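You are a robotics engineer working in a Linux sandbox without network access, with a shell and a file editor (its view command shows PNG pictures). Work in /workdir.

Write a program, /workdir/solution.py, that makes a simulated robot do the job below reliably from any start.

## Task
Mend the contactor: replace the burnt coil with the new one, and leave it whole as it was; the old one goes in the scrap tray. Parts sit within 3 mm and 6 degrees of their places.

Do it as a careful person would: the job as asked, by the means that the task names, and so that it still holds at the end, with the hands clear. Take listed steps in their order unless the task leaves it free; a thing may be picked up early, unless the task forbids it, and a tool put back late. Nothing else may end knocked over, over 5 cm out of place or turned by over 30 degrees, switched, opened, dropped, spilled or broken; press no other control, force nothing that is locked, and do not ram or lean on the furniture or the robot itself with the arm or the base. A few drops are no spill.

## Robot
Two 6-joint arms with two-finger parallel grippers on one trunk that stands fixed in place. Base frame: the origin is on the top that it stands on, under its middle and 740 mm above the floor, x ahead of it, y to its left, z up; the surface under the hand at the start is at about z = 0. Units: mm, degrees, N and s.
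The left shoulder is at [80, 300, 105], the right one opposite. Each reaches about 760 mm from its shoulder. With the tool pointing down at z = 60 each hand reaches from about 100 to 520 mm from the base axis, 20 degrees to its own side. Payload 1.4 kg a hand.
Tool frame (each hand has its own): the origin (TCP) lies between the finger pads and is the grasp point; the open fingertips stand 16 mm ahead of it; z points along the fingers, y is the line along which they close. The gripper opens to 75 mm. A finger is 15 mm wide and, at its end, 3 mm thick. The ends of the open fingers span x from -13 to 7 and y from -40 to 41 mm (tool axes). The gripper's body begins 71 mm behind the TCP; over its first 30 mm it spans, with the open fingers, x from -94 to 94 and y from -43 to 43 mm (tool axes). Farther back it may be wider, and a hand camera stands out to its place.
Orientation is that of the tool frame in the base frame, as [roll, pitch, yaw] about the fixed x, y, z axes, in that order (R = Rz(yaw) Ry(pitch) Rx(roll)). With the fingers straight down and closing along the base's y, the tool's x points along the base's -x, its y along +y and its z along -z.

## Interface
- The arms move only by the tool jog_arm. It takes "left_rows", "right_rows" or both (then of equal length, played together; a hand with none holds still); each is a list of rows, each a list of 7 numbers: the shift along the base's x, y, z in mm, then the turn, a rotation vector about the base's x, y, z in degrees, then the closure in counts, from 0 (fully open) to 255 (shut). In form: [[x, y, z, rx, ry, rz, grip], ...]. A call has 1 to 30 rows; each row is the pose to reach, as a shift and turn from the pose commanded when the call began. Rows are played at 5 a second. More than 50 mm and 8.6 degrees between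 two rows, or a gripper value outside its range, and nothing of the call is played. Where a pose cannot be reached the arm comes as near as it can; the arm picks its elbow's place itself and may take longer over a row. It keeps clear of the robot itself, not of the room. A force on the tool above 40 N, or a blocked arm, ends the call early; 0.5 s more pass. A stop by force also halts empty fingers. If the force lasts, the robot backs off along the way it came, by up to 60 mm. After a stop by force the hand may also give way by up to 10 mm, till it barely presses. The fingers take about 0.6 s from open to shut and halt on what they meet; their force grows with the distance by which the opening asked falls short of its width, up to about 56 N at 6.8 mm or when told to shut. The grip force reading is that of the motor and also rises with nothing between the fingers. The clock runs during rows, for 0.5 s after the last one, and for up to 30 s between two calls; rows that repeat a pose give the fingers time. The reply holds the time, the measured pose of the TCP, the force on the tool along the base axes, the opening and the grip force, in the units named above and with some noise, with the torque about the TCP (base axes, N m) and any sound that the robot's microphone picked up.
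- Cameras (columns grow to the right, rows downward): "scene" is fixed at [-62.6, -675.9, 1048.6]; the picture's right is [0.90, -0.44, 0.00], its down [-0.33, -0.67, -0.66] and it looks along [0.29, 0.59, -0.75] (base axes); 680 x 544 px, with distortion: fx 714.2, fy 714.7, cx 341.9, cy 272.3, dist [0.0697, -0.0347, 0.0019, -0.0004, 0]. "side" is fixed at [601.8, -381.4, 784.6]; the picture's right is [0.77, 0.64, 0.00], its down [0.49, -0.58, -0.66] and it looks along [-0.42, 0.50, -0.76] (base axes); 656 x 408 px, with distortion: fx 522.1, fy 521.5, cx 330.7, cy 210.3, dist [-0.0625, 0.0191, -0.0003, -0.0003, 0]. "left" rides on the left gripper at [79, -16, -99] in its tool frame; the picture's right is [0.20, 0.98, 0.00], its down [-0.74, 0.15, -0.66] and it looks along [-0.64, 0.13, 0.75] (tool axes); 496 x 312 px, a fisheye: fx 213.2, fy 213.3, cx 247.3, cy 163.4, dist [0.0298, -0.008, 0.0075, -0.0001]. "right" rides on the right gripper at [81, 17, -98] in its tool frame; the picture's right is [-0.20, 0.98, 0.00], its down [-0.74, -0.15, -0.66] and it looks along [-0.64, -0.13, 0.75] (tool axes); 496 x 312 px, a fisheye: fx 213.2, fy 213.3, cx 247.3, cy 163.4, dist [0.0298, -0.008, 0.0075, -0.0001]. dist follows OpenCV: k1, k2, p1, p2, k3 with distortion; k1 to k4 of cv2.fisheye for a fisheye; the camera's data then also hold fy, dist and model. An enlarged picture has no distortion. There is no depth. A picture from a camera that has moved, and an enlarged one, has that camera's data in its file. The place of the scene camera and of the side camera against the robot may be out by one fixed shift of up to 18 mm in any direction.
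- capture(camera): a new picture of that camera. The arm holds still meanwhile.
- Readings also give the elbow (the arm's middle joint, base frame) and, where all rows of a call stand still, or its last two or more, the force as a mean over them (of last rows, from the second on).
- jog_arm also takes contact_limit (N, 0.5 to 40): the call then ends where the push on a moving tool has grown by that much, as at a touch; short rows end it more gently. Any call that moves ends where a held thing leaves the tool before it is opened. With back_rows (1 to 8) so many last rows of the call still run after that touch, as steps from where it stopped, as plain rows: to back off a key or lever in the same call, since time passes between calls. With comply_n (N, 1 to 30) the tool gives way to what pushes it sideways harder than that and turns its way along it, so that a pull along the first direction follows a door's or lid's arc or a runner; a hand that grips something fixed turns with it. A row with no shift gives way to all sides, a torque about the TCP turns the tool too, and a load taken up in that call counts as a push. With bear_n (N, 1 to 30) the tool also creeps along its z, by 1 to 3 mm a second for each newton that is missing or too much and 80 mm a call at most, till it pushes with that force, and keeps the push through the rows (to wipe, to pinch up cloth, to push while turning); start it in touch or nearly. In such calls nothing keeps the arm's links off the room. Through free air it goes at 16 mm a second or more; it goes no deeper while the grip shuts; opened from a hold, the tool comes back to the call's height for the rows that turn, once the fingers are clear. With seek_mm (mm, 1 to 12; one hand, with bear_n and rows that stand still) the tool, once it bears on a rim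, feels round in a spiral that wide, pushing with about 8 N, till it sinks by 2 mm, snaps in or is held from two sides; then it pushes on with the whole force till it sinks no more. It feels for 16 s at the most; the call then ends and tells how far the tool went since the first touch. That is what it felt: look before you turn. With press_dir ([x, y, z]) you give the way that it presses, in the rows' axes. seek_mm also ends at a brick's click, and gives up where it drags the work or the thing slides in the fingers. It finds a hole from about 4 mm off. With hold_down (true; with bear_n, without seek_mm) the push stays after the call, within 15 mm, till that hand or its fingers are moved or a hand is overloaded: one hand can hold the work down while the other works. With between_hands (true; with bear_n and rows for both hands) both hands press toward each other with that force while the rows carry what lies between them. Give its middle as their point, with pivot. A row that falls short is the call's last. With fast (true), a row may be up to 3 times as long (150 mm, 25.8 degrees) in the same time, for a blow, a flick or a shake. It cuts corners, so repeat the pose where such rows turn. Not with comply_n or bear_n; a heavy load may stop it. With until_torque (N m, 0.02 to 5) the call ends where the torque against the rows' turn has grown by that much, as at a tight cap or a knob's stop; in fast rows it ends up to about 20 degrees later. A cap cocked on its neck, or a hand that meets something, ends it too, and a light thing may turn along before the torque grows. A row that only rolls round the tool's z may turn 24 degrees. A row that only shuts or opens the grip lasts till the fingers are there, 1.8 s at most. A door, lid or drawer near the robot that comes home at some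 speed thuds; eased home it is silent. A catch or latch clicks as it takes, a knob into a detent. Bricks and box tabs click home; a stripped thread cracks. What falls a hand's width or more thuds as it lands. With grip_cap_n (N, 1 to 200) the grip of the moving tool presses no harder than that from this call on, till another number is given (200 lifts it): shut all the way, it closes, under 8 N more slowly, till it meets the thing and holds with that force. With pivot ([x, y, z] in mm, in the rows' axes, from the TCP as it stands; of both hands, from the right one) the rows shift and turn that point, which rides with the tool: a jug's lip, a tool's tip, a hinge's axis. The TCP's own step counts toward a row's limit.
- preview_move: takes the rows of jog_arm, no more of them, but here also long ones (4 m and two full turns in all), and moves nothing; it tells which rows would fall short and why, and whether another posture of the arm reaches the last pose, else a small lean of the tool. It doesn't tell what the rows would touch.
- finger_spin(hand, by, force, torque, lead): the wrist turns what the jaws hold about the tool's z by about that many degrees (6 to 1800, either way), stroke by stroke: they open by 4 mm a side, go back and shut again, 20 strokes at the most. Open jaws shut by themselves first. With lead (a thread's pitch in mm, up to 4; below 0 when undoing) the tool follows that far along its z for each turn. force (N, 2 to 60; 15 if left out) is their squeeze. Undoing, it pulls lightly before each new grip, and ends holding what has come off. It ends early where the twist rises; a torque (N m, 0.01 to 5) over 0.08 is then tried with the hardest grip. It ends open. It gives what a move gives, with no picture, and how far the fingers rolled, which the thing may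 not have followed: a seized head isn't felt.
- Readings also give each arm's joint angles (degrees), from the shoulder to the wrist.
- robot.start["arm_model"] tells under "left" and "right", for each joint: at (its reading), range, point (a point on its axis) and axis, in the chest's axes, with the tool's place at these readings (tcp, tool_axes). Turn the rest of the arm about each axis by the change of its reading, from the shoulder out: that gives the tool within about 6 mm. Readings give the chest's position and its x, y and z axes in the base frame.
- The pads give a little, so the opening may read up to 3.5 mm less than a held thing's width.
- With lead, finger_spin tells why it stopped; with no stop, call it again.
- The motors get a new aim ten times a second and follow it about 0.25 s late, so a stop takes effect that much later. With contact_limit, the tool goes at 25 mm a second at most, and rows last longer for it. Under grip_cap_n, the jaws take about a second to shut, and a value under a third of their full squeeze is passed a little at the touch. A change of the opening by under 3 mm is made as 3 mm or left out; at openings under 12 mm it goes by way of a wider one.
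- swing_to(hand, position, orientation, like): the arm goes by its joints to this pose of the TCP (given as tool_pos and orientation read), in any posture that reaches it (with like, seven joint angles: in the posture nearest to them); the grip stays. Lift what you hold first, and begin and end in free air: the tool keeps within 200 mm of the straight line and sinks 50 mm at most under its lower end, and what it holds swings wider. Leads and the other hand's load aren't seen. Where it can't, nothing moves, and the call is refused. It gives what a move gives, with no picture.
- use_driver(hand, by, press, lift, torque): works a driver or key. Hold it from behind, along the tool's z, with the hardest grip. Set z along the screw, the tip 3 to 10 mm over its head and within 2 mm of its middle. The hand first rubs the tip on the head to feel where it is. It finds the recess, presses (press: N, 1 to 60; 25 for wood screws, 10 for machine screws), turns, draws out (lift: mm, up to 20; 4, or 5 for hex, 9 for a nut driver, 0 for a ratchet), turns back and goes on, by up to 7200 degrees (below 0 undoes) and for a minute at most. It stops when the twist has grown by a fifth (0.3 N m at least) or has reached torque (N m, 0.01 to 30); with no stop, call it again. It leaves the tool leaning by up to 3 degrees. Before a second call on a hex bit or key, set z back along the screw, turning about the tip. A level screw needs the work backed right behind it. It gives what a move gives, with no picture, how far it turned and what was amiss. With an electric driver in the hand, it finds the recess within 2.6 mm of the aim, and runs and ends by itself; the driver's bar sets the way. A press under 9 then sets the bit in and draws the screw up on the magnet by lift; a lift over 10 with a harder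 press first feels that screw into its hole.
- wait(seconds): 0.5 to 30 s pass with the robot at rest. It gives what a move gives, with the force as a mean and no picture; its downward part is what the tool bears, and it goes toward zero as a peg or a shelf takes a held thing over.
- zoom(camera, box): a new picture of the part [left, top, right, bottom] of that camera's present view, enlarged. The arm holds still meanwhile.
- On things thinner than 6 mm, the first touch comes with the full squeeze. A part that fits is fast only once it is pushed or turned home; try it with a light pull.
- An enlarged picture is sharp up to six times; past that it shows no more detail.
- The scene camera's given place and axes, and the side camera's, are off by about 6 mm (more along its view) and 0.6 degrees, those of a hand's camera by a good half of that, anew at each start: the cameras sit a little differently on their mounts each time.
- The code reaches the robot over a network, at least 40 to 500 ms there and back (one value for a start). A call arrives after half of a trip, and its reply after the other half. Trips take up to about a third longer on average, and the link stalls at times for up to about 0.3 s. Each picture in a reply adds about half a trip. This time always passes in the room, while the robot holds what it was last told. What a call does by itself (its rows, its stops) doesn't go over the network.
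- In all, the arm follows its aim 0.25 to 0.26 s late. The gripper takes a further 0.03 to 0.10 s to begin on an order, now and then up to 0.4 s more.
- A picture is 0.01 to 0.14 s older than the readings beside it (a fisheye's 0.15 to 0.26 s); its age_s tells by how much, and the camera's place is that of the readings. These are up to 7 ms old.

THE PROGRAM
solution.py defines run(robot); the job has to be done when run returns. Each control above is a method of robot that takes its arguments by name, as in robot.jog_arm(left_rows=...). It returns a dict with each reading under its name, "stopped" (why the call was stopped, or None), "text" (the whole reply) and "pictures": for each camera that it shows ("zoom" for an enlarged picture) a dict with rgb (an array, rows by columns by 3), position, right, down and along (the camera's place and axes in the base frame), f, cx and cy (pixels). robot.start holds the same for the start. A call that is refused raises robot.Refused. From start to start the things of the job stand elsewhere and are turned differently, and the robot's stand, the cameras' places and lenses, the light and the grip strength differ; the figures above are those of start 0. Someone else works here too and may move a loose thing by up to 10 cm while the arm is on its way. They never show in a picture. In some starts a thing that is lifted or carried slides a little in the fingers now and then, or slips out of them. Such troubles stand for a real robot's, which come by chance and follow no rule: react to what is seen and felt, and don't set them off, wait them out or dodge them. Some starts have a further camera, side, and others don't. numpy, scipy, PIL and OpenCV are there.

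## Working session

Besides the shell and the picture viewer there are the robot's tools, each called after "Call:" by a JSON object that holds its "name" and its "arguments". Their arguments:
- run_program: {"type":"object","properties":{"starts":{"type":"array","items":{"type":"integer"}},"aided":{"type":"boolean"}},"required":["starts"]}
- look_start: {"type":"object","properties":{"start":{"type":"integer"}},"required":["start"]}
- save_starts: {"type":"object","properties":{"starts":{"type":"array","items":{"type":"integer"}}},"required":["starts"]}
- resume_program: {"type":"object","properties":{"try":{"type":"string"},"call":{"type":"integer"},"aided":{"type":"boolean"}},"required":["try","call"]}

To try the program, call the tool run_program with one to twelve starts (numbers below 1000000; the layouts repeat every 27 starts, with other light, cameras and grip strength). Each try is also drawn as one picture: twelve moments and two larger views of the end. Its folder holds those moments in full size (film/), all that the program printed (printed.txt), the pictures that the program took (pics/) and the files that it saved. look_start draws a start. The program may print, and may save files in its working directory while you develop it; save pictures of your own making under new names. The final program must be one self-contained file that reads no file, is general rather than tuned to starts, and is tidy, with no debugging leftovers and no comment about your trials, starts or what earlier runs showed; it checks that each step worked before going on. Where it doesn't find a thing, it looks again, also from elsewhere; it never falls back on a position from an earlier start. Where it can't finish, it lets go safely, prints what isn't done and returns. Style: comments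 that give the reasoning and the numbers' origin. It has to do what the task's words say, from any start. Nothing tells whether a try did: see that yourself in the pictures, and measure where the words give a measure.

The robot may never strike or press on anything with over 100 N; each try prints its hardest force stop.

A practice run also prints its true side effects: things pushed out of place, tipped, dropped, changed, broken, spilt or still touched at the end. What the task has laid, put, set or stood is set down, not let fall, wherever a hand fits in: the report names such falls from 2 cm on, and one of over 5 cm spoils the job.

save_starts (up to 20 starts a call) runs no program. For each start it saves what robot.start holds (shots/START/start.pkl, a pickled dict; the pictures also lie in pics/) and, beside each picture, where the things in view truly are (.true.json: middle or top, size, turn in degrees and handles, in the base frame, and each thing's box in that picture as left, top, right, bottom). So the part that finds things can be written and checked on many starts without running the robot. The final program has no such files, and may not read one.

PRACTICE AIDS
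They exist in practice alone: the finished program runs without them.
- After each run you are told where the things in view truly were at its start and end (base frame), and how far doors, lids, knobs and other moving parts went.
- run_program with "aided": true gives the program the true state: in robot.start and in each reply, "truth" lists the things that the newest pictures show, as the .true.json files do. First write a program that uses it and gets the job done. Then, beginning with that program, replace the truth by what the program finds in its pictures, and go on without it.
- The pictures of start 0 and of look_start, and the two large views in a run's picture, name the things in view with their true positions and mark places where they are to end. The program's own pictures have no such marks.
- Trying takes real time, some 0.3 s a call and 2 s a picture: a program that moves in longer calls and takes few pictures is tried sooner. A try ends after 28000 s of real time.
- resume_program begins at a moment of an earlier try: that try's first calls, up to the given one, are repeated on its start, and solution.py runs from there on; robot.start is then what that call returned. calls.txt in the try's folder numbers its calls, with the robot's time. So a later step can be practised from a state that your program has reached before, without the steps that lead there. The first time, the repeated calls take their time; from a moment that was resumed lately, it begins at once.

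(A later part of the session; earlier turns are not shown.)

```bash
cd /workdir && wc -l src/*.py && cat src/a_geometry.py src/b_models.py
```

```text
  199 src/a_geometry.py
  111 src/b_models.py
  215 src/c_vision.py
   76 src/d_kinematics.py
  272 src/e_hand.py
  285 src/f_bench.py
  269 src/g_planner.py
  470 src/h_job.py
 1897 total
from collections import namedtuple
from functools import lru_cache
from itertools import product

import cv2
import numpy as np
from numpy.linalg import inv
from scipy.sparse.csgraph import dijkstra
from scipy.spatial import ConvexHull
from scipy.spatial.transform import Rotation


# ----------------------------------------------------------------------------------------------
# Poses are 4 x 4 matrices, in mm; angles are in degrees.
# ----------------------------------------------------------------------------------------------

def pose(R=np.eye(3), p=(0, 0, 0)):
    T = np.eye(4)
    T[:3, :3], T[:3, 3] = R, p
    return T


def shift(x, y, z):
    return pose(p=(x, y, z))


def spin(x, y, z):
    """The turn by a rotation vector."""
    return pose(Rotation.from_rotvec([x, y, z], degrees=True).as_matrix())


def apply(T, points):
    return np.asarray(points, float) @ T[:3, :3].T + T[:3, 3]


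def carried(poses, points):
    """The same points for each of an array of poses."""
    return points @ poses[:, :3, :3].transpose(0, 2, 1) + poses[:, None, :3, 3]


def raised(T, height):
    return shift(0, 0, height) @ T


def twist(d):
    """The pose of a shift d[:3] and a rotation vector d[3:]."""
    return shift(*d[:3]) @ spin(*d[3:])


def untwist(T):
    return np.r_[T[:3, 3], Rotation.from_matrix(T[:3, :3]).as_rotvec(degrees=True)]


def between(A, B):
    """Shift and rotation vector, both in the outer axes, that take pose A to pose B."""
    return np.r_[B[:3, 3] - A[:3, 3], untwist(pose(B[:3, :3] @ A[:3, :3].T))[3:]]


def moved(A, d):
    """The inverse of between()."""
    return pose(spin(*d[3:])[:3, :3] @ A[:3, :3], A[:3, 3] + d[:3])


def size(v):
    return float(np.linalg.norm(v))


def lean(T):
    """How far a pose's z stands from the vertical."""
    return float(np.degrees(np.arccos(np.clip(T[2, 2], -1, 1))))


def heading(T):
    return float(np.degrees(np.arctan2(T[1, 0] - T[0, 1], T[0, 0] + T[1, 1])))


def line(A, B, mm=8.0, degrees=4.0):
    """Poses at even steps from A (left out) to B."""
    d = between(A, B)
    n = int(max(1, np.ceil(size(d[:3]) / mm), np.ceil(size(d[3:]) / degrees)))
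    k = np.arange(1, n + 1)[:, None] / n
    T = np.tile(np.eye(4), (n, 1, 1))
    T[:, :3, :3] = Rotation.from_rotvec(k * d[3:], degrees=True).as_matrix() @ A[:3, :3]
    T[:, :3, 3] = A[:3, 3] + k * d[:3]
    return T


class Solid:
    """A convex body of one colour: the hull of some points."""

    def __init__(self, points, colour, outlined=True):
        self.points, self.colour = np.array(points, float), np.array(colour, float)
        hull = ConvexHull(self.points)
        faces = hull.equations
        same = np.abs(faces[:, None] - faces[None]).max(2) < 1e-5
        self.planes = faces[same.argmax(1) == np.arange(len(faces))]
        on = np.abs(self.points @ self.planes[:, :3].T + self.planes[:, 3]) < 1e-5
        self.edges = [(self.points[i], self.points[j]) for i in hull.vertices for j in hull.vertices
                      if outlined and i < j and (on[i] & on[j]).sum() >= 2]

    def distance(self, points):
        """No more than each point's distance from the body, and negative inside it."""
        return (self.planes[:, :3] @ points.T + self.planes[:, 3:]).max(0)

    def placed(self, T):
        return Solid(apply(T, self.points), self.colour, bool(self.edges))


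def both(a):
    return (-a, a)


def side(sign, a, b):
    return tuple(sorted((sign * a, sign * b)))


def block(x, y, z, colour, top=0.0, foot=0.0, outlined=True):
    """A box over these ranges, its top and foot chamfered by so much."""
    levels = {(z[0], foot), (z[0] + foot, 0), (z[1] - top, 0), (z[1], top)}
    return Solid([(a, b, h) for h, e in sorted(levels) for a in (x[0] + e, x[1] - e) for b in (y[0] + e, y[1] - e)],
                 colour, outlined)


def disc(x, y, radius, z, colour):
    a = np.radians(np.arange(12) * 30)
    return Solid([(x + radius * np.cos(t), y + radius * np.sin(t), h) for t in a for h in z], colour)


class Shape:
    """Solids that move together, with sample points along their edges."""

    def __init__(self, solids, step=1.5, keep=None):
        self.solids = solids
        points, tangents = [np.zeros((0, 3))], [np.zeros((0, 3))]
        for a, b in (edge for solid in solids for edge in solid.edges):
            length = size(b - a)
            if length > 1.2:
                n = max(1, int(length / step))
                points.append(a + np.outer((np.arange(n) + 0.5) / n, b - a))
                tangents.append(np.tile((b - a) / length, (n, 1)))
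        self.points, self.tangents = np.vstack(points), np.vstack(tangents)
        if keep is not None:
            wanted = keep(self.points)
            self.points, self.tangents = self.points[wanted], self.tangents[wanted]
        corners = np.vstack([solid.points for solid in solids])
        self.hull = corners[ConvexHull(corners).vertices]
        self.low, self.high = corners.min(0), corners.max(0)
        self.middle = (self.low + self.high) / 2

    def outline(self, T):
        """Points and tangents of the edges, for the shape at T in a camera's frame."""
        return apply(T, self.points), self.tangents @ T[:3, :3].T

    def cast(self, origin, rays):
        """Depth, colour and normal of what each ray meets first."""
        depth, colour, normal = np.full(len(rays), np.inf), np.zeros((len(rays), 3)), np.zeros((len(rays), 3))
        for solid in self.solids:
            slope = rays @ solid.planes[:, :3].T
            slope[np.abs(slope) < 1e-12] = 1e-12
            t = -(solid.planes[:, :3] @ origin + solid.planes[:, 3]) / slope
            enter = np.where(slope < 0, t, -np.inf)
            face, enter = enter.argmax(1), enter.max(1)
            hit = (enter < np.where(slope > 0, t, np.inf).min(1)) & (enter > 0) & (enter < depth)
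            depth[hit], colour[hit], normal[hit] = enter[hit], solid.colour, solid.planes[face[hit], :3]
        return depth, colour, normal


class Helix(Shape):
    """A right-hand spring about z, with flat ends. Its outline depends on where it is seen from."""

    def __init__(self, radius, wire, height, turns, flat, colour):
        self.solids, self.wire, self.colour = [], wire, np.array(colour, float)
        k = np.linspace(0, turns, turns * 80)
        rise = np.clip((k - flat) / (turns - 2 * flat), 0, 1)
        self.core = np.c_[radius * np.sin(2 * np.pi * k), -radius * np.cos(2 * np.pi * k), wire + (height - 2 * wire) * rise]
        along = np.gradient(self.core, axis=0)
        self.points, self.tangents = self.core, along / np.linalg.norm(along, axis=1)[:, None]
        a = np.radians(np.arange(16) * 22.5)
        self.hull = np.array([((radius + wire) * np.cos(t), (radius + wire) * np.sin(t), h)
                              for t in a for h in (0, height)])
        self.low, self.high = self.hull.min(0), self.hull.max(0)
        self.middle = (self.low + self.high) / 2

    def outline(self, T):
        X, along = super().outline(T)
        out = np.cross(along, X)
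        out *= self.wire / np.linalg.norm(out, axis=1)[:, None]
        return np.vstack([X + out, X - out]), np.vstack([along, along])

    def cast(self, origin, rays):
        length = np.linalg.norm(rays, axis=1)
        to = self.core - origin
        ahead = (rays / length[:, None]) @ to.T
        # The wire is taken as a string of beads, a little thinner so that it leaves its own outline free.
        hit = (to ** 2).sum(1) - ahead ** 2 < (0.93 * self.wire) ** 2
        depth = np.where(hit & (ahead > 0), ahead + self.wire, np.inf).min(1) / length
        return depth, np.tile(self.colour, (len(rays), 1)), np.zeros((len(rays), 3))


# ----------------------------------------------------------------------------------------------
# The things of the job. Sizes are measured from enlarged pictures of the parts (to about 0.3 mm);
# colours are how they look in even light. Each part's origin is the middle of its foot, z up, and
# x runs as in the contactor, whose fault label lies towards -x.
# ----------------------------------------------------------------------------------------------

MAT = (105, 150, 185)
PLATE, YELLOW, BLACK, GREY, WHITE = (205, 205, 205), (225, 205, 60), (58, 58, 62), (160, 168, 178), (235, 235, 232)
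IRON, RED, COPPER, BLUE, FINGER = (85, 95, 105), (215, 65, 60), (175, 85, 35), (60, 80, 220), (70, 70, 72)
STEEL, TAB = (165, 168, 170), (150, 35, 15)  # the carrier's copper tabs mirror its red block
WIRES = (78, 96, 108)  # the spring from afar, where its wire, its shade and the mat run together
PRINT = 0.05  # a label is a very thin solid


def base_solids():
    """The bolted plate with the housing's lower half: rim, two guide walls, the fixed core."""
    solids = [block((-75, 60), both(65), (0, 8), PLATE, top=1.5),
              block((-70, -52), both(40), (8, 8 + PRINT), YELLOW),
              block(both(41.7), both(27.5), (8, 20), BLACK),
              block(both(6), both(10), (20, 46), IRON, top=1.5)]
    for s in (-1, 1):
        solids += [block(side(s, 39, 42), both(28), (20, 24), BLACK),
                   block(both(39), side(s, 25, 28), (20, 24), BLACK),
                   block(side(s, 32.5, 38.5), both(24.5), (20, 64), BLACK, top=2),
                   block(side(s, 24, 31), both(10), (20, 46), IRON)]
        solids += [block(side(s, 26, 32.5), side(t, 10.6, 14.6), (20, 64), BLACK, top=1.4) for t in (-1, 1)]
    return solids


def cover_solids():
    solids = [block(both(42), both(28), (0, 70), GREY, top=0.8),
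              block(both(22.5), both(28), (70, 89), WHITE, top=0.8),
              block(both(5.5), both(8), (89, 89 + PRINT), BLACK)]
    for s in (-1, 1):
        solids += [block(side(s, 42, 42 + PRINT), (y - 5, y + 5), (52, 60), BLACK) for y in (-17, 0, 17)]
        solids += [disc(s * 32.5, y, 5.75, (70, 70 + PRINT), BLACK) for y in (-17, 0, 17)]
        solids += [block(both(28), side(s, 28, 28 + PRINT), (23.5, 55.5), PLATE)]
    return solids


def carrier_solids():
    solids = [block(both(31), both(9.5), (14, 22.8), IRON),
              block(both(5.5), both(9.5), (0, 14), IRON, foot=2),
              block(both(16), both(20), (14, 46), RED, top=1.5, foot=1.5),
              block(both(3.5), both(5.8), (46, 50), BLUE)]
    for s in (-1, 1):
        solids += [block(side(s, 24, 31), both(9.5), (0, 14), IRON, foot=0.6)]
        solids += [block(side(s, 16, 27), (y - 4, y + 4), (31, 32.5), TAB) for y in (-13.5, 0, 13.5)]
    return solids


def coil_solids(bobbin, winding, label, terminal):
    a = np.radians(np.arange(25) * 15)
    solids = [block(both(19), both(23), z, bobbin) for z in ((0, 3), (25, 28))]
    solids += [Solid([(s * (12.1 + 6.5 * np.cos(t)), r * (15.2 + 6.5 * np.sin(t)), z)
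                      for s in (-1, 1) for r in (-1, 1) for t in a[:7:2] for z in (3, 25)], winding)]
    solids += [block(both(6.6), both(10.6), z, 0.45 * np.array(bobbin)) for z in ((28, 28 + PRINT), (-PRINT, 0))]
    solids += [Solid([(r * np.cos(t), r * np.sin(t), z) for t in a[k:k + 2] for r in (16, 18.2) for z in (28, 31)],
                     bobbin) for k in range(24)]
    for s in (-1, 1):
        solids += [block(side(s, 18.6, 18.6 + PRINT), both(10), (9, 20), label),
                   block(both(4), side(s, 18.2, 22), (28, 28.3), terminal)]
    return solids


def tray_solids():
    solids = [block(both(64), both(49), (0, 3), YELLOW)]
    for s in (-1, 1):
        solids += [block(side(s, 64, 70), both(55), (0, 35), YELLOW), block(both(64), side(s, 49, 55), (0, 35), YELLOW)]
    return solids


@lru_cache(maxsize=None)
def finger_shape(width):
    """Both fingers in the tool's frame at this opening. The pad's end runs from x = -7.5 to 4.6."""
    def section(s, z, thick):
        k, pad = (16 - z) / 51, width / 2 + 0.03 * (16 - z)
        front, back = 4.6 + 2.3 * k, -7.5 - 40.3 * k
        return [(front, s * pad, z), (back, s * pad, z), (front, s * (pad + thick), z),
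                (back / 2, s * (pad + thick / 2), z)]
    solids = [Solid(section(s, *a) + section(s, *b), FINGER) for s in (-1, 1)
              for a, b in (((16, 3.6), (-10, 6.3)), ((-10, 6.3), (-45, 18.1)))]
    for s in (-1, 1):
        root = section(s, -45, 18.1) + section(s, -55, 23) + section(s, -66, 20)
        heel = [(-98, s * (width / 2 + y), z) for y in (2, 23) for z in (-52, -66)]
        solids += [Solid(root, FINGER), Solid([p for p in root if p[0] < 0] + heel, FINGER)]
    solids.append(block((-94, 0), both(45), (-101, -66), FINGER, outlined=False))
    return Shape(solids, keep=lambda p: (p[:, 2] > -36) & (np.abs(p[:, 2] + 10) > 0.01))


@lru_cache(maxsize=None)
def finger_points(width):
    """Points along the fingers' edges, every 4 mm towards the tips and every 12 mm at the roots."""
    points = Shape(finger_shape(width).solids, step=4).points
    return points[(points[:, 2] > -44) | (np.arange(len(points)) % 3 == 0)]


BASE = Shape(base_solids())
COVER = Shape(cover_solids())
CARRIER = Shape(carrier_solids())
NEW_COIL = Shape(coil_solids(WHITE, COPPER, YELLOW, (200, 165, 60)))
OLD_COIL = Shape(coil_solids((115, 80, 58), (55, 52, 52), (175, 120, 55), BLACK))
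SPRING = Helix(13.8, 0.95, 20, 5, 0.7, STEEL)
TRAY = Shape(tray_solids(), step=3)
WHOLE = Shape(BASE.solids + [solid.placed(shift(0, 0, 24)) for solid in COVER.solids])
LEAFLET = Shape([Solid([(x, y, z) for x, z in ((-97, 0), (97, 0), (30, 265)) for y in both(210)], WHITE, False)])
# The robot's own mast and the plates under its arms, with 10 mm to spare.
STAND = Shape([disc(0, 0, 58, (0, 90), BLACK), disc(0, 0, 40, (90, 900), BLACK)]
              + [block((10, 110), side(s, 190, 410), (0, 20), BLACK) for s in (-1, 1)], step=100)
```

```bash
cd /workdir && cat src/c_vision.py
```

```text
# ----------------------------------------------------------------------------------------------
# Vision: a shape's edges are projected into a picture and drawn to the edges found there.
# ----------------------------------------------------------------------------------------------

class View:
    """A picture without distortion; T is the camera's pose, as well as it is known."""

    def __init__(self, picture, scale=1.0):
        self.rgb, self.f = cv2.resize(picture["rgb"], None, fx=scale, fy=scale, interpolation=cv2.INTER_AREA), scale * picture["f"]
        self.centre = (np.array([picture["cx"], picture["cy"]]) + 0.5) * scale - 0.5
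        axes = np.array([picture["right"], picture["down"], picture["along"]]).T
        self.T = pose(Rotation.from_matrix(axes).as_matrix(), picture["position"])
        self.smooth = cv2.GaussianBlur(self.rgb.astype(np.float32), (0, 0), 0.7)

    def pixels(self, X):
        return X[..., :2] / np.maximum(X[..., 2:], 1e-3) * self.f + self.centre

    def rays(self, uv):
        return np.c_[(uv - self.centre) / self.f, np.ones(len(uv))]

    def inside(self, uv, border=3):
        return ((uv > border) & (uv < np.array(self.rgb.shape[1::-1]) - 1 - border)).all(-1)

    def on_level(self, uv, z):
        """Where these pixels' rays cross the height z."""
        rays = self.rays(np.asarray(uv, float)) @ self.T[:3, :3].T
        return self.T[:3, 3] + rays * ((z - self.T[2, 3]) / np.minimum(rays[:, 2:], -1e-3))


class WideView(View):
    """A hand camera's whole picture, through its fisheye lens."""

    def __init__(self, picture):
        super().__init__(picture)
        self.dist = picture["dist"]

    def pixels(self, X):
        r = np.linalg.norm(X[..., :2], axis=-1, keepdims=True) + 1e-9
        angle = np.minimum(np.arctan2(r, X[..., 2:]), 1.5)
        return X[..., :2] / r * self.radius(angle) + self.centre

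    def radius(self, angle):
        return self.f * angle * np.polyval([*self.dist[::-1], 1], angle ** 2)

    def rays(self, uv):
        angles, r = np.linspace(0, 1.5, 100), np.linalg.norm(uv - self.centre, axis=1)[:, None] + 1e-9
        return np.c_[(uv - self.centre) / r * np.tan(np.interp(r, self.radius(angles), angles)), np.ones(len(uv))]

    def shows(self, X):
        """The lens's round picture ends about 65 degrees from its axis, and is poor beyond 60."""
        return self.inside(self.pixels(X)) & (X[..., 2] > 0.5 * np.linalg.norm(X, axis=-1))

    def box_for(self, X):
        """The box to enlarge so that these points show, as far as they lie within the lens's angle.

        An enlargement is the undistorted square round the box's corners, which towards the lens's rim is
        much wider than the box. So the box's sides are moved till its corners span just the points.
        """
        def sides(span):
            (left, top), (right, bottom), (x, y) = *span, span.mean(0)
            uv = self.pixels(np.array([(left, y, 1), (x, top, 1), (right, y, 1), (x, bottom, 1)]))
            return uv[range(4), [0, 1, 0, 1]].reshape(2, 2)
        flat = X[:, :2] / np.maximum(X[:, 2:], 1e-3)
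        flat /= np.maximum(np.linalg.norm(flat, axis=1)[:, None] / np.tan(np.radians(60)), 1)
        wanted = sides(np.array([flat.min(0), flat.max(0)])) + [[-5], [5]]
        box, limit = wanted.copy(), np.array(self.rgb.shape[1::-1])
        for _ in range(20):
            corners = self.rays(np.array([(u, v) for u in box[:, 0] for v in box[:, 1]]))[:, :2]
            box += 0.4 * (wanted - sides(np.array([corners.min(0), corners.max(0)])))
            low = np.clip(np.minimum(box[0], box.mean(0) - 12), 0, limit - 24)
            box = np.array([low, np.clip(box[1], low + 24, limit)])
        return [int(round(v)) for v in box.ravel()]


def trace(scene, rays):
    """Depth, colour, normal and index of what each ray meets; scene lists (shape, pose in the camera)."""
    depth, normal = np.full(len(rays), np.inf), np.zeros((len(rays), 3))
    colour, which = np.tile(np.array(MAT, float), (len(rays), 1)), np.full(len(rays), -1)
    for k, (shape, T) in enumerate(scene):
        corners = apply(T, shape.hull)
        near = np.arange(len(rays))
        if corners[:, 2].min() > 1:
            flat = corners[:, :2] / corners[:, 2:]
            near = np.flatnonzero(((rays[:, :2] >= flat.min(0)) & (rays[:, :2] <= flat.max(0))).all(1))
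        if len(near) and corners[:, 2].max() > 1:
            d, c, n = shape.cast(inv(T)[:3, 3], rays[near] @ T[:3, :3])
            first = d < depth[near]
            i = near[first]
            depth[i], colour[i], normal[i], which[i] = d[first], c[first], n[first] @ T[:3, :3].T, k
    return depth, colour, normal, which


def hue(colour):
    """Colour without its brightness; the added 30 keeps the grain of dark pixels out of it."""
    return (colour + 10) / (colour.sum(-1, keepdims=True) + 30)


class Edges:
    """The edge points of a shape that a view should show, with the colours due on their two sides."""

    def __init__(self, view, shape, T, others=()):
        scene = [(shape, T), *others]
        X, along = shape.outline(T)
        uv = view.pixels(X)
        tangent = view.pixels(X + 0.01 * along) - uv
        length = np.linalg.norm(tangent, axis=1)
        # An edge that points at the camera has no direction in the picture.
        i = np.flatnonzero((X[:, 2] > 20) & view.inside(uv) & (length > 0.002 * view.f / np.abs(X[:, 2])))
        i = i[trace(scene, view.rays(uv[i]))[0] > X[i, 2] - 0.35]
        normal = np.c_[-tangent[i, 1], tangent[i, 0]] / length[i, None]
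        a, b = (trace(scene, view.rays(uv[i] + s * 0.8 * normal)) for s in (-1, 1))
        # It shows only where colour, facing or depth differ across it.
        real = ((np.abs(a[1] - b[1]).max(1) > 1) | (np.linalg.norm(a[2] - b[2], axis=1) > 0.9)
                | (np.abs(np.minimum(a[0], 1e4) - np.minimum(b[0], 1e4)) > 5))
        self.view, self.X, self.uv, self.normal = view, X[i][real], uv[i][real], normal[real]
        before, after = a[1][real], b[1][real]
        # Shading changes brightness up to about twofold, so only a larger step has a sure sign.
        ratio = np.log(after.sum(1) / before.sum(1))
        self.brighter = np.sign(ratio) * (np.abs(ratio) > 0.75)
        step = hue(after) - hue(before)
        self.tint = step * (np.linalg.norm(step, axis=1) > 0.07)[:, None]
        self.sure = (self.brighter != 0) | self.tint.any(1)

    def __len__(self):
        return len(self.X)

    def candidates(self, reach, count):
        """Offsets (pixels, along the normal) and weights of the best edges within reach of each point."""
        s = np.arange(-reach - 2, reach + 3.0)
        tangent = np.c_[self.normal[:, 1], -self.normal[:, 0]]
        strip = 0
        for k in (-1.5, 0, 1.5):
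            at = (self.uv[:, None] + s[:, None] * self.normal[:, None] + k * tangent[:, None]).astype(np.float32)
            strip = strip + cv2.remap(self.view.smooth, at[..., 0], at[..., 1], cv2.INTER_LINEAR,
                                      borderMode=cv2.BORDER_REPLICATE) / 3
        slope = (strip[:, 2:] - strip[:, :-2]) / 2
        right = slope.sum(2) * self.brighter[:, None] >= 0
        right &= np.einsum("nsk,nk->ns", hue(strip[:, 2:]) - hue(strip[:, :-2]), self.tint) >= 0
        r = np.linalg.norm(slope, axis=2)
        a, b, c = r[:, :-2], r[:, 1:-1], r[:, 2:]
        # 2.5 grey levels a pixel is above the grain; from 6 on, more contrast adds little weight.
        strength = np.where((b >= a) & (b > c) & (b > 2.5) & right[:, 1:-1], b, 0)
        pick = np.arange(len(r))[:, None], np.argsort(-strength, axis=1)[:, :count]
        strength = strength[pick]
        fine = 0.5 * (a - c)[pick] / np.minimum((a - 2 * b + c)[pick], -1e-6) * (strength > 0)
        return pick[1] - reach + fine, strength / (strength + 6)

    def jacobian(self, T):
        """Pixels along each normal for a small twist of the frame T."""
        X, n = self.X, self.normal
        g = self.view.f * np.c_[n / X[:, 2:], -(n * X[:, :2]).sum(1) / X[:, 2] ** 2]
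        return np.c_[g @ T[:3, :3], np.radians(np.cross(X - T[:3, 3], g)) @ T[:3, :3]]


class Fit:
    """The pose T of a shape in a camera's frame, from a guess and the spread of its error.

    The spread is six standard deviations (or a 6 x 6 root of the covariance) for the shift and turn
    of the frame `about`, which is given in the shape's own frame. quality is the share of the edges
    that were found where the result puts them.
    """

    def __init__(self, view, shape, guess, spread, others=(), about=np.eye(4), wide=1):
        root = np.diag(spread) if np.ndim(spread) == 1 else np.asarray(spread)
        frame0 = frame = guess @ about
        self.T, self.quality, self.count, self.information = guess, 0.0, 0, np.zeros((6, 6))
        for reach in [None] * wide + [8, 4]:
            edges = Edges(view, shape, frame @ inv(about), others)
            if len(edges) < 12:
                self.quality, self.count = 0.0, 0
                return
            plain = edges.jacobian(frame)
            self.J, self.prior = plain @ root, np.linalg.solve(root, untwist(inv(frame0) @ frame))
            # Neighbouring points share their errors, so they count as 120 independent ones at most.
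            self.share = min(1, 120 / len(edges))
            if reach is None:
                u = self.search(edges)
            else:
                self.offsets, self.weights = edges.candidates(reach, 3)
                u, _, weight, found = self.refine(np.zeros(6), reach / 3, 0.9)
                judged = edges.sure if edges.sure.sum() >= 30 else np.ones(len(edges), bool)
                # A few points fit something by chance, so ten more count as not found.
                self.quality, self.count = (found[judged] > 0.15).sum() / (judged.sum() + 10), len(edges)
                self.information = plain.T @ (plain * weight[:, None])
            frame = frame @ twist(root @ u)
            self.T = frame @ inv(about)

    def refine(self, u, first, last):
        """Least squares with soft matches, whose width in pixels shrinks from first to last."""
        for width in np.geomspace(first, last, 8):
            match = self.weights * np.exp(-0.5 * ((self.offsets - (self.J @ u)[:, None]) / width) ** 2)
            total = match.sum(1)
            weight = total / (total + 0.1) * self.share / width ** 2
            aim = (match * self.offsets).sum(1) / (total + 1e-9)
            u = np.linalg.solve(self.J.T @ (self.J * weight[:, None]) + np.eye(6),
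                                self.J.T @ (weight * aim) - self.prior)
        found = match.max(1)
        return u, found.sum() * self.share - 0.5 * ((u + self.prior) ** 2).sum(), weight, found

    def search(self, edges):
        """Scores many poses within the spread and refines the best, so that a near edge cannot trap the fit."""
        reach = int(np.clip(2.5 * np.linalg.norm(self.J, axis=1).max(), 6, 60))
        self.offsets, self.weights = edges.candidates(reach, 8)
        random = np.random.default_rng(0)
        trials = 1.2 * random.normal(size=(3000, 6))
        trials[0] = 0
        width, some = max(1.5, reach / 10), random.permutation(len(edges))[:300]
        grid = np.arange(-reach - 1, reach + 2)
        table = (self.weights[some, :, None] * np.exp(-0.5 * ((grid - self.offsets[some, :, None]) / width) ** 2)).max(1)
        table[:, [0, -1]] = 0
        at = np.clip(np.rint(trials @ self.J[some].T).astype(int) + reach + 1, 0, len(grid) - 1)
        best = np.argsort(-table[np.arange(len(some)), at].sum(1))[:20]
        return max((self.refine(trials[k], width, 1.2) for k in best), key=lambda r: r[1])[0]
```

```bash
cd /workdir && cat src/d_kinematics.py src/e_hand.py
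```

```text
# ----------------------------------------------------------------------------------------------
# An arm: a turntable, three parallel joints and a two-joint wrist, so it can be solved in closed form.
# ----------------------------------------------------------------------------------------------

def signed_angle(a, b, axis):
    """The turn about the axis that takes a towards b (radians); any of them may be an array of vectors."""
    along = (a * axis).sum(-1) * (b * axis).sum(-1)
    return np.arctan2((np.cross(a, b) * axis).sum(-1), (a * b).sum(-1) - along)


def rotations(axis, angle):
    return Rotation.from_rotvec(axis * angle[:, None]).as_matrix()


class Kinematics:
    """Joint angles and tool poses in the base frame; one of them or an array at a time."""

    def __init__(self, start, name):
        model, chest = start["arm_model"][name], np.array(start["chest position"])
        real = np.linalg.norm(model["axis"], axis=1) > 0.5  # one of the seven listed joints is a blank
        self.at, self.limits = np.array(model["at"])[real], np.array(model["range"])[real]
        self.points, axes = np.array(model["point"])[real] + chest, np.array(model["axis"])[real]
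        self.axes = axes / np.linalg.norm(axes, axis=1)[:, None]
        self.tool = pose(Rotation.from_matrix(np.array(model["tool_axes"]).T).as_matrix(), model["tcp"] + chest)
        # The last two axes meet in the wrist's middle, which lies in the arm's upright plane.
        self.wrist = self.points[5] + self.axes[5] * (self.axes[5] @ (self.points[4] - self.points[5]))
        self.points[4] = self.wrist
        self.normal = self.axes[1]
        self.outward = np.cross(self.normal, (0, 0, 1))

    def links(self, q):
        """How each of the six links has moved from where the model lists it."""
        T, moves = np.eye(4), []
        for point, axis, angle in zip(self.points, self.axes, np.radians(np.atleast_2d(q) - self.at).T):
            step = np.tile(np.eye(4), (len(angle), 1, 1))
            step[:, :3, :3] = rotations(axis, angle)
            step[:, :3, 3] = point - step[:, :3, :3] @ point
            T = T @ step
            moves.append(T)
        return moves

    def forward(self, q):
        return (self.links(q)[-1] @ self.tool).reshape(np.shape(q)[:-1] + (4, 4))

    def joints(self, tools):
        """Joint angles; too far gives a straight elbow. Two more rounds take out what the model's rounding leaves."""
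        aims = wanted = np.reshape(tools, (-1, 4, 4))
        for _ in range(2):
            aims = aims @ inv(self.forward(self.solve(aims))) @ wanted
        return self.solve(aims).reshape(np.shape(tools)[:-2] + (6,))

    def solve(self, tools):
        up, foot = np.array([0.0, 0, 1]), self.points[0]
        R = tools[:, :3, :3] @ self.tool[:3, :3].T
        wrist = tools[:, :3, 3] + R @ (self.wrist - self.tool[:3, 3])
        swing = signed_angle(self.wrist - foot, wrist - foot, up)
        back = rotations(up, -swing)
        R, level = back @ R, np.einsum("nij,nj->ni", back, wrist - foot) + foot
        roll_axis = R @ self.axes[5]
        tip = signed_angle(self.axes[5], roll_axis, self.normal)
        tipped = rotations(self.normal, tip)
        yaw_axis = tipped @ self.axes[4]
        yaw = signed_angle(tipped @ self.axes[5], roll_axis, yaw_axis)
        roll = signed_angle(rotations(yaw_axis, yaw) @ tipped @ self.axes[4], R @ self.axes[4], roll_axis)

        def flat(v):
            """In the arm's plane, as a complex number whose angle grows with the parallel joints."""
            return v @ self.outward - 1j * v[..., 2]
        upper, fore = flat(self.points[2] - self.points[1]), flat(self.points[3] - self.points[2])
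        reach = flat(level - tipped @ (self.wrist - self.points[3]) - self.points[1])
        bend = (abs(reach) ** 2 - abs(upper) ** 2 - abs(fore) ** 2) / (2 * abs(upper) * abs(fore))
        elbow = np.arccos(np.clip(bend, -1, 1)) - np.angle(fore / upper)
        shoulder = np.angle(reach / (upper + fore * np.exp(1j * elbow)))
        return self.at + np.degrees(np.c_[swing * self.axes[0, 2], shoulder, elbow, tip - shoulder - elbow, yaw, roll])


# ----------------------------------------------------------------------------------------------
# A hand. Its readings are off by up to a centimetre and some degrees, so every sight of a known
# thing feeds a Kalman filter that holds the errors of the arm's foot, its joints and its tool.
# ----------------------------------------------------------------------------------------------

ERROR_SPREAD = np.r_[4, 4, 4, 1, 1, 1, [2] * 6, 3, 3, 3, 2, 2, 2]  # foot, joints, tool: 2 to 6 degrees in all
PLAY = 0.12  # degrees of backlash in a joint, which no reading shows
# Degrees by which each joint's command lies beyond it when it has turned down, and up (from the readings).
# The shoulder's friction grows with its load; its figures hold with the tool 330 mm out.
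FRICTION = np.array([(-0.4, -1.0, -0.7, -0.45, -0.45, -0.4), (0.4, 0.55, 0.4, 0.45, 0.5, 0.45)])
STIFFNESS = np.array([70, 65, 70, 15, 15, 15])  # N m a radian: the force readings against the joints' lag
SHOULDER = np.eye(6)[1]
FULL_OPENING = 75.0


class Trouble(Exception):
    """A step did not go as planned; the caller looks afresh and tries again."""


def aimed(position, pitch=0.0, yaw=0.0):
    """The tool pointing down, then pitched forward and turned about the vertical."""
    return shift(*position) @ spin(0, 0, yaw) @ spin(0, 180 - pitch, 0)


class Hand:
    def __init__(self, robot, name, side):
        self.robot, self.name, self.side = robot, name, side
        self.arm = Kinematics(robot.start, name)
        # The elbow is straight at about 15 degrees; past 131 the hand can meet its own arm (preview_move tells so).
        self.arm.limits[2] = 28, 131
        self.note(robot.start)
        self.command, self.grip = self.read, 0
        self.lens = WideView(robot.start["pictures"][name])
        self.listed_mount = self.mount = inv(self.read) @ self.lens.T
        self.error, self.doubt, self.q_seen = np.zeros(18), np.diag(ERROR_SPREAD ** 2.0), self.q
        self.friction = FRICTION
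        self.mat = np.array(MAT, float)  # the mat's colour to this camera
        self.load, self.hold = None, None  # the part that it holds, and that part's pose in the tool's frame

    def note(self, reply):
        turn = Rotation.from_euler("xyz", reply[self.name + "_orientation"], degrees=True)
        self.read = pose(turn.as_matrix(), reply[self.name + "_tool_pos"])
        self.q = self.arm.joints(self.read)
        self.width = reply[self.name + "_grip_width"]
        self.force = np.array(reply[self.name + "_contact_force"])

    # -- where it truly is

    def tool_at(self, q, error=None):
        error = self.error if error is None else error
        return twist(error[:6]) @ self.arm.forward(q + error[6:12]) @ twist(error[12:])

    def joints_for(self, tools):
        return self.arm.joints(inv(twist(self.error[:6])) @ tools @ inv(twist(self.error[12:]))) - self.error[6:12]

    def slack(self, q):
        """Degrees to the nearest joint limit; negative where out of reach."""
        return np.minimum(q - self.arm.limits[:, 0], self.arm.limits[:, 1] - q).min(-1)

    @property
    def tool(self):
        return self.tool_at(self.q)

    @property
    def camera(self):
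        return self.tool @ self.mount

    # -- seeing

    def zoom(self, points):
        """An enlarged view of these points of the room, no finer than the shapes are known: 4 pixels a mm."""
        X = apply(inv(self.camera), points)
        picture = self.robot.zoom(camera=self.name, box=self.lens.box_for(X))["pictures"]["zoom"]
        return self.placed(View(picture, np.clip(4 * X[:, 2].mean() / picture["f"], 0.3, 1)))

    def faces(self, point):
        return bool(self.lens.shows(apply(inv(self.camera), point)))

    def capture(self):
        view = self.placed(WideView(self.robot.capture(camera=self.name)["pictures"][self.name]))
        colours = view.smooth[:view.rgb.shape[0] // 2].reshape(-1, 3)  # the near half, where the mat prevails
        bluish = colours[(colours[:, 2] > 1.2 * colours[:, 0]) & (colours[:, 2] > 50)]
        if len(bluish) > 0.15 * len(colours):
            self.mat = np.median(bluish, axis=0)
        return view

    def placed(self, view):
        """Takes the reading that comes with a picture, and gives the picture its true place."""
        self.read = view.T @ inv(self.listed_mount)
        self.q = self.arm.joints(self.read)
        # What the filter leaves out (backlash, flex) grows with the way that a joint has gone.
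        way = np.abs(self.q - self.q_seen)
        self.doubt[6:12, 6:12] += np.diag(PLAY ** 2 + (0.012 * way) ** 2)
        view.T, self.q_seen = self.camera, self.q
        return view

    def find_mount(self):
        """The camera sits about 3 mm and 0.4 degrees off its listed place; the open fingers show where."""
        fingers = finger_shape(self.width)
        view = self.zoom(apply(self.tool, fingers.points))
        fit = Fit(view, fingers, inv(self.listed_mount), [3, 3, 3, 0.4, 0.4, 0.4], about=self.listed_mount)
        if fit.quality > 0.35:
            self.mount = inv(fit.T)
        return fit.quality > 0.35

    def in_front(self):
        """Fingers and load, as they stand before the camera."""
        scene = [(finger_shape(round(self.width)), inv(self.mount))]
        return scene + ([(self.load.shape, inv(self.mount) @ self.hold)] if self.load else [])

    def measure(self, view, shape, T, freedom, others):
        """Fits a shape that should stand at T, give or take its freedom (six spreads, in the room's axes)."""
        about = inv(T) @ shift(*apply(T, shape.middle))
        guess = inv(self.camera) @ T
        J = np.array([untwist(inv(guess @ about) @ inv(self.tool_at(self.q, self.error + step) @ self.mount) @ T @ about)
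                      for step in 0.01 * np.eye(18)]).T / 0.01
        spread = J @ self.doubt @ J.T + np.diag(np.square(freedom))
        scene = self.in_front() + [(other, inv(self.camera) @ place) for other, place in others]
        far = np.sqrt(np.trace(spread[:3, :3])) > 4
        fit = Fit(view, shape, guess, np.linalg.cholesky(spread), scene, about, wide=1 + far)
        gain = self.doubt @ J.T @ np.linalg.inv(spread)
        fit.error = self.error + gain @ untwist(inv(guess @ about) @ fit.T @ about)
        fit.doubt = self.doubt - gain @ (spread - np.linalg.inv(np.linalg.inv(spread) + fit.information)) @ gain.T
        fit.place = self.tool_at(self.q, fit.error) @ self.mount @ fit.T
        return fit

    def believe(self, fit):
        self.error, self.doubt = fit.error, (fit.doubt + fit.doubt.T) / 2

    def anchor(self, move):
        """Moves the hand's idea of the room along the table, and leaves that much open till the next sight."""
        self.error[:6] = untwist(move @ twist(self.error[:6]))
        self.doubt[:6, :6] += np.diag(np.square([15, 15, 0, 0, 0, 2]))

    # -- moving

    def play(self, poses, **options):
        """Sends these poses (as the readings count them) as rows. Returns why it was stopped, if it was."""
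        steps = np.vstack([line(a, b, 45, 8) for a, b in zip([self.command, *poses], poses)])
        for first in range(0, len(steps), 30):
            batch = steps[first:first + 30]
            rows = [[*map(float, between(self.command, T)), self.grip] for T in batch]
            self.reply = self.robot.jog_arm(**{self.name + "_rows": rows}, **options)
            self.note(self.reply)
            stop = self.reply["stopped"] or ("out of reach" if "out of reach" in self.reply["text"] else None)
            self.command = self.read if stop else batch[-1]
            if stop:
                return stop
        return None

    def loading(self, q):
        """The factor on each joint's friction in these postures."""
        out = np.linalg.norm((self.arm.forward(q)[..., :3, 3] - self.arm.points[0])[..., :2], axis=-1)
        return 1 + np.multiply.outer(np.maximum(out / 330, 0.5) - 1, SHOULDER)

    def driven(self, q, sense=0):
        """What to command so that the joints, turning in this sense, come to q.

        With no sense a joint rests in the middle of its dead band, where it does not creep.
        """
        low, high = self.friction
        return self.arm.forward(q + self.loading(q) * (high + low + sense * (high - low)) / 2)

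    def follow(self, path, pace, free=True):
        """Goes through these joint angles at `pace` mm a row, and rests. A free move tells about the friction."""
        corners = np.vstack([self.q, path])
        tools = self.arm.forward(corners)
        way = np.r_[0, np.cumsum([max(size(d[:3]), 4 * size(d[3:]), 1e-6) for d in map(between, tools, tools[1:])])]
        count = int(np.ceil(1.3 * way[-1] / pace))
        k = np.arange(count + 1) / count
        eased = way[-1] * (k - 0.12 * np.sin(2 * np.pi * k))
        rows = np.array([np.interp(eased, way, joint) for joint in corners.T]).T
        sense = np.sign(np.diff(rows, axis=0)) * (np.ptp(corners, axis=0) > 0.07)
        led = self.driven(rows[1:], sense)
        stop = self.play([*led, led[-1], led[-1], self.driven(rows[-1])])
        if stop:
            raise Trouble(stop)
        if free:
            self.learn(rows[0], rows[-1], sense[-1])

    def learn(self, start, aim, sense):
        """Half of a joint's miss is chance, half is friction. One that has not moved at all needs more than its miss."""
        miss = aim - self.q
        stuck = (sense * (self.q - start) < 0.3 * sense * (aim - start)) & (sense * miss > 0.12)
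        change = np.where(stuck, miss + 0.12 * sense, 0.5 * miss * ((sense != 0) | (np.abs(miss) > 0.3))) / self.loading(aim)
        low, high = np.clip(self.friction + change * np.array([sense <= 0, sense >= 0]), -3, 3)
        self.friction = np.array([np.where(sense > 0, np.minimum(low, high - 0.4), low),
                                  np.where(sense < 0, np.maximum(high, low + 0.4), high)])
        if np.abs(self.friction).max() > 2.9:  # friction alone stays under 2 degrees
            raise Trouble("something is in the hand's way")

    def straight(self, goal, pace=8.0, free=True):
        """Goes along a straight line to a true pose; returns by how much it fell short."""
        path = self.joints_for(line(self.tool, goal))
        if self.slack(path).min() < min(self.slack(self.q), 0) - 4:
            raise Trouble("out of reach")
        self.follow(np.clip(path, *self.arm.limits.T + [[-1], [1]]), pace, free)
        return between(self.tool, goal)

    def nudge(self, goal, point):
        """A small move that must be exact at this point of the room; repeated while the readings say that it helps.

        Each joint that moves comes to rest some 0.15 degrees off by chance. So only those are moved that
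        leave the least error to be expected, with height and tilt counting less than the place.
        """
        weight = 1 / np.array([0.4, 0.4, 1.2, 1.0, 1.0, 0.7])

        def change(T):
            return weight * untwist(shift(*-point) @ T @ inv(self.tool) @ shift(*point))

        def outcome(joints):
            step = np.linalg.lstsq(J * joints, wanted, rcond=1e-6)[0]
            return size(wanted - J @ step) ** 2 + size(0.15 * J * joints) ** 2, list(step)
        if size(change(goal) / weight) > 9:
            self.straight(goal, pace=5)
        for attempt in range(4):
            J, wanted = np.array([change(T) for T in self.tool_at(self.q + 0.01 * np.eye(6))]).T / 0.01, change(goal)
            expected, step = min(outcome(joints) for joints in product((0, 1), repeat=6) if any(joints))
            if attempt and expected > size(wanted) ** 2 - 1.5 or size(wanted / weight) > 12:
                break
            self.follow([self.q + step], pace=4)

    def lower(self, most, push=10):
        """Lets the tool down by `most` mm, or till it is held back by `push` mm (0.7 N each); returns whether it was.

        Near the table the shoulder alone moves it about straight down, and more evenly than several joints would.
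        """
        q, top = self.q, self.tool[2, 3]
        step = SHOULDER / (top - self.tool_at(q + SHOULDER)[2, 3])
        for depth in np.arange(3, most + push + 4, 3):
            stop = self.play([self.driven(q + depth * step, SHOULDER)] * 2)
            if stop:
                raise Trouble(stop)
            sunk = top - self.tool[2, 3]
            if sunk > most or depth - sunk > push:
                break
        self.relax()
        return sunk <= most

    def leads(self, force):
        """By how much the joints' commands must run ahead for this upward force and nothing else.

        A command that merely lies above or below the tool also twists it, which jams a part in its guides.
        """
        lever = np.degrees(self.tool_at(self.q + 0.01 * np.eye(6))[:, 2, 3] - self.tool[2, 3]) / 0.01 / 1000
        return np.degrees(force * lever / STIFFNESS)

    def bear(self, force):
        """Pulls straight up with this force, or pushes down. Returns why it was stopped, if it was."""
        return self.play([self.driven(self.q + self.leads(force))] * 2)

    def feel_round(self):
        """Bears down with 4 N and goes round a spiral, out to 3 mm and back, so that a part on a rim drops in."""
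        turn = np.linspace(0, 3.5, 50)
        radius = np.minimum(turn, 6 * (3.5 - turn))
        tools = [shift(r * np.cos(a), r * np.sin(a), 0) @ self.tool for r, a in zip(radius, 2 * np.pi * turn)]
        self.follow(self.joints_for(np.array(tools)) + self.leads(-4), pace=2, free=False)
        self.relax()

    def relax(self):
        """Takes the command back to where the tool is, so that it no longer pushes."""
        self.play([self.driven(self.q)])

    def open(self, width=FULL_OPENING):
        self.grip, self.load = int(round(255 * (1 - min(width / FULL_OPENING, 1)))), None
        self.play([self.command] * 2)

    def shut(self, force):
        self.grip = 255
        self.play([self.command] * 6, grip_cap_n=force)
```

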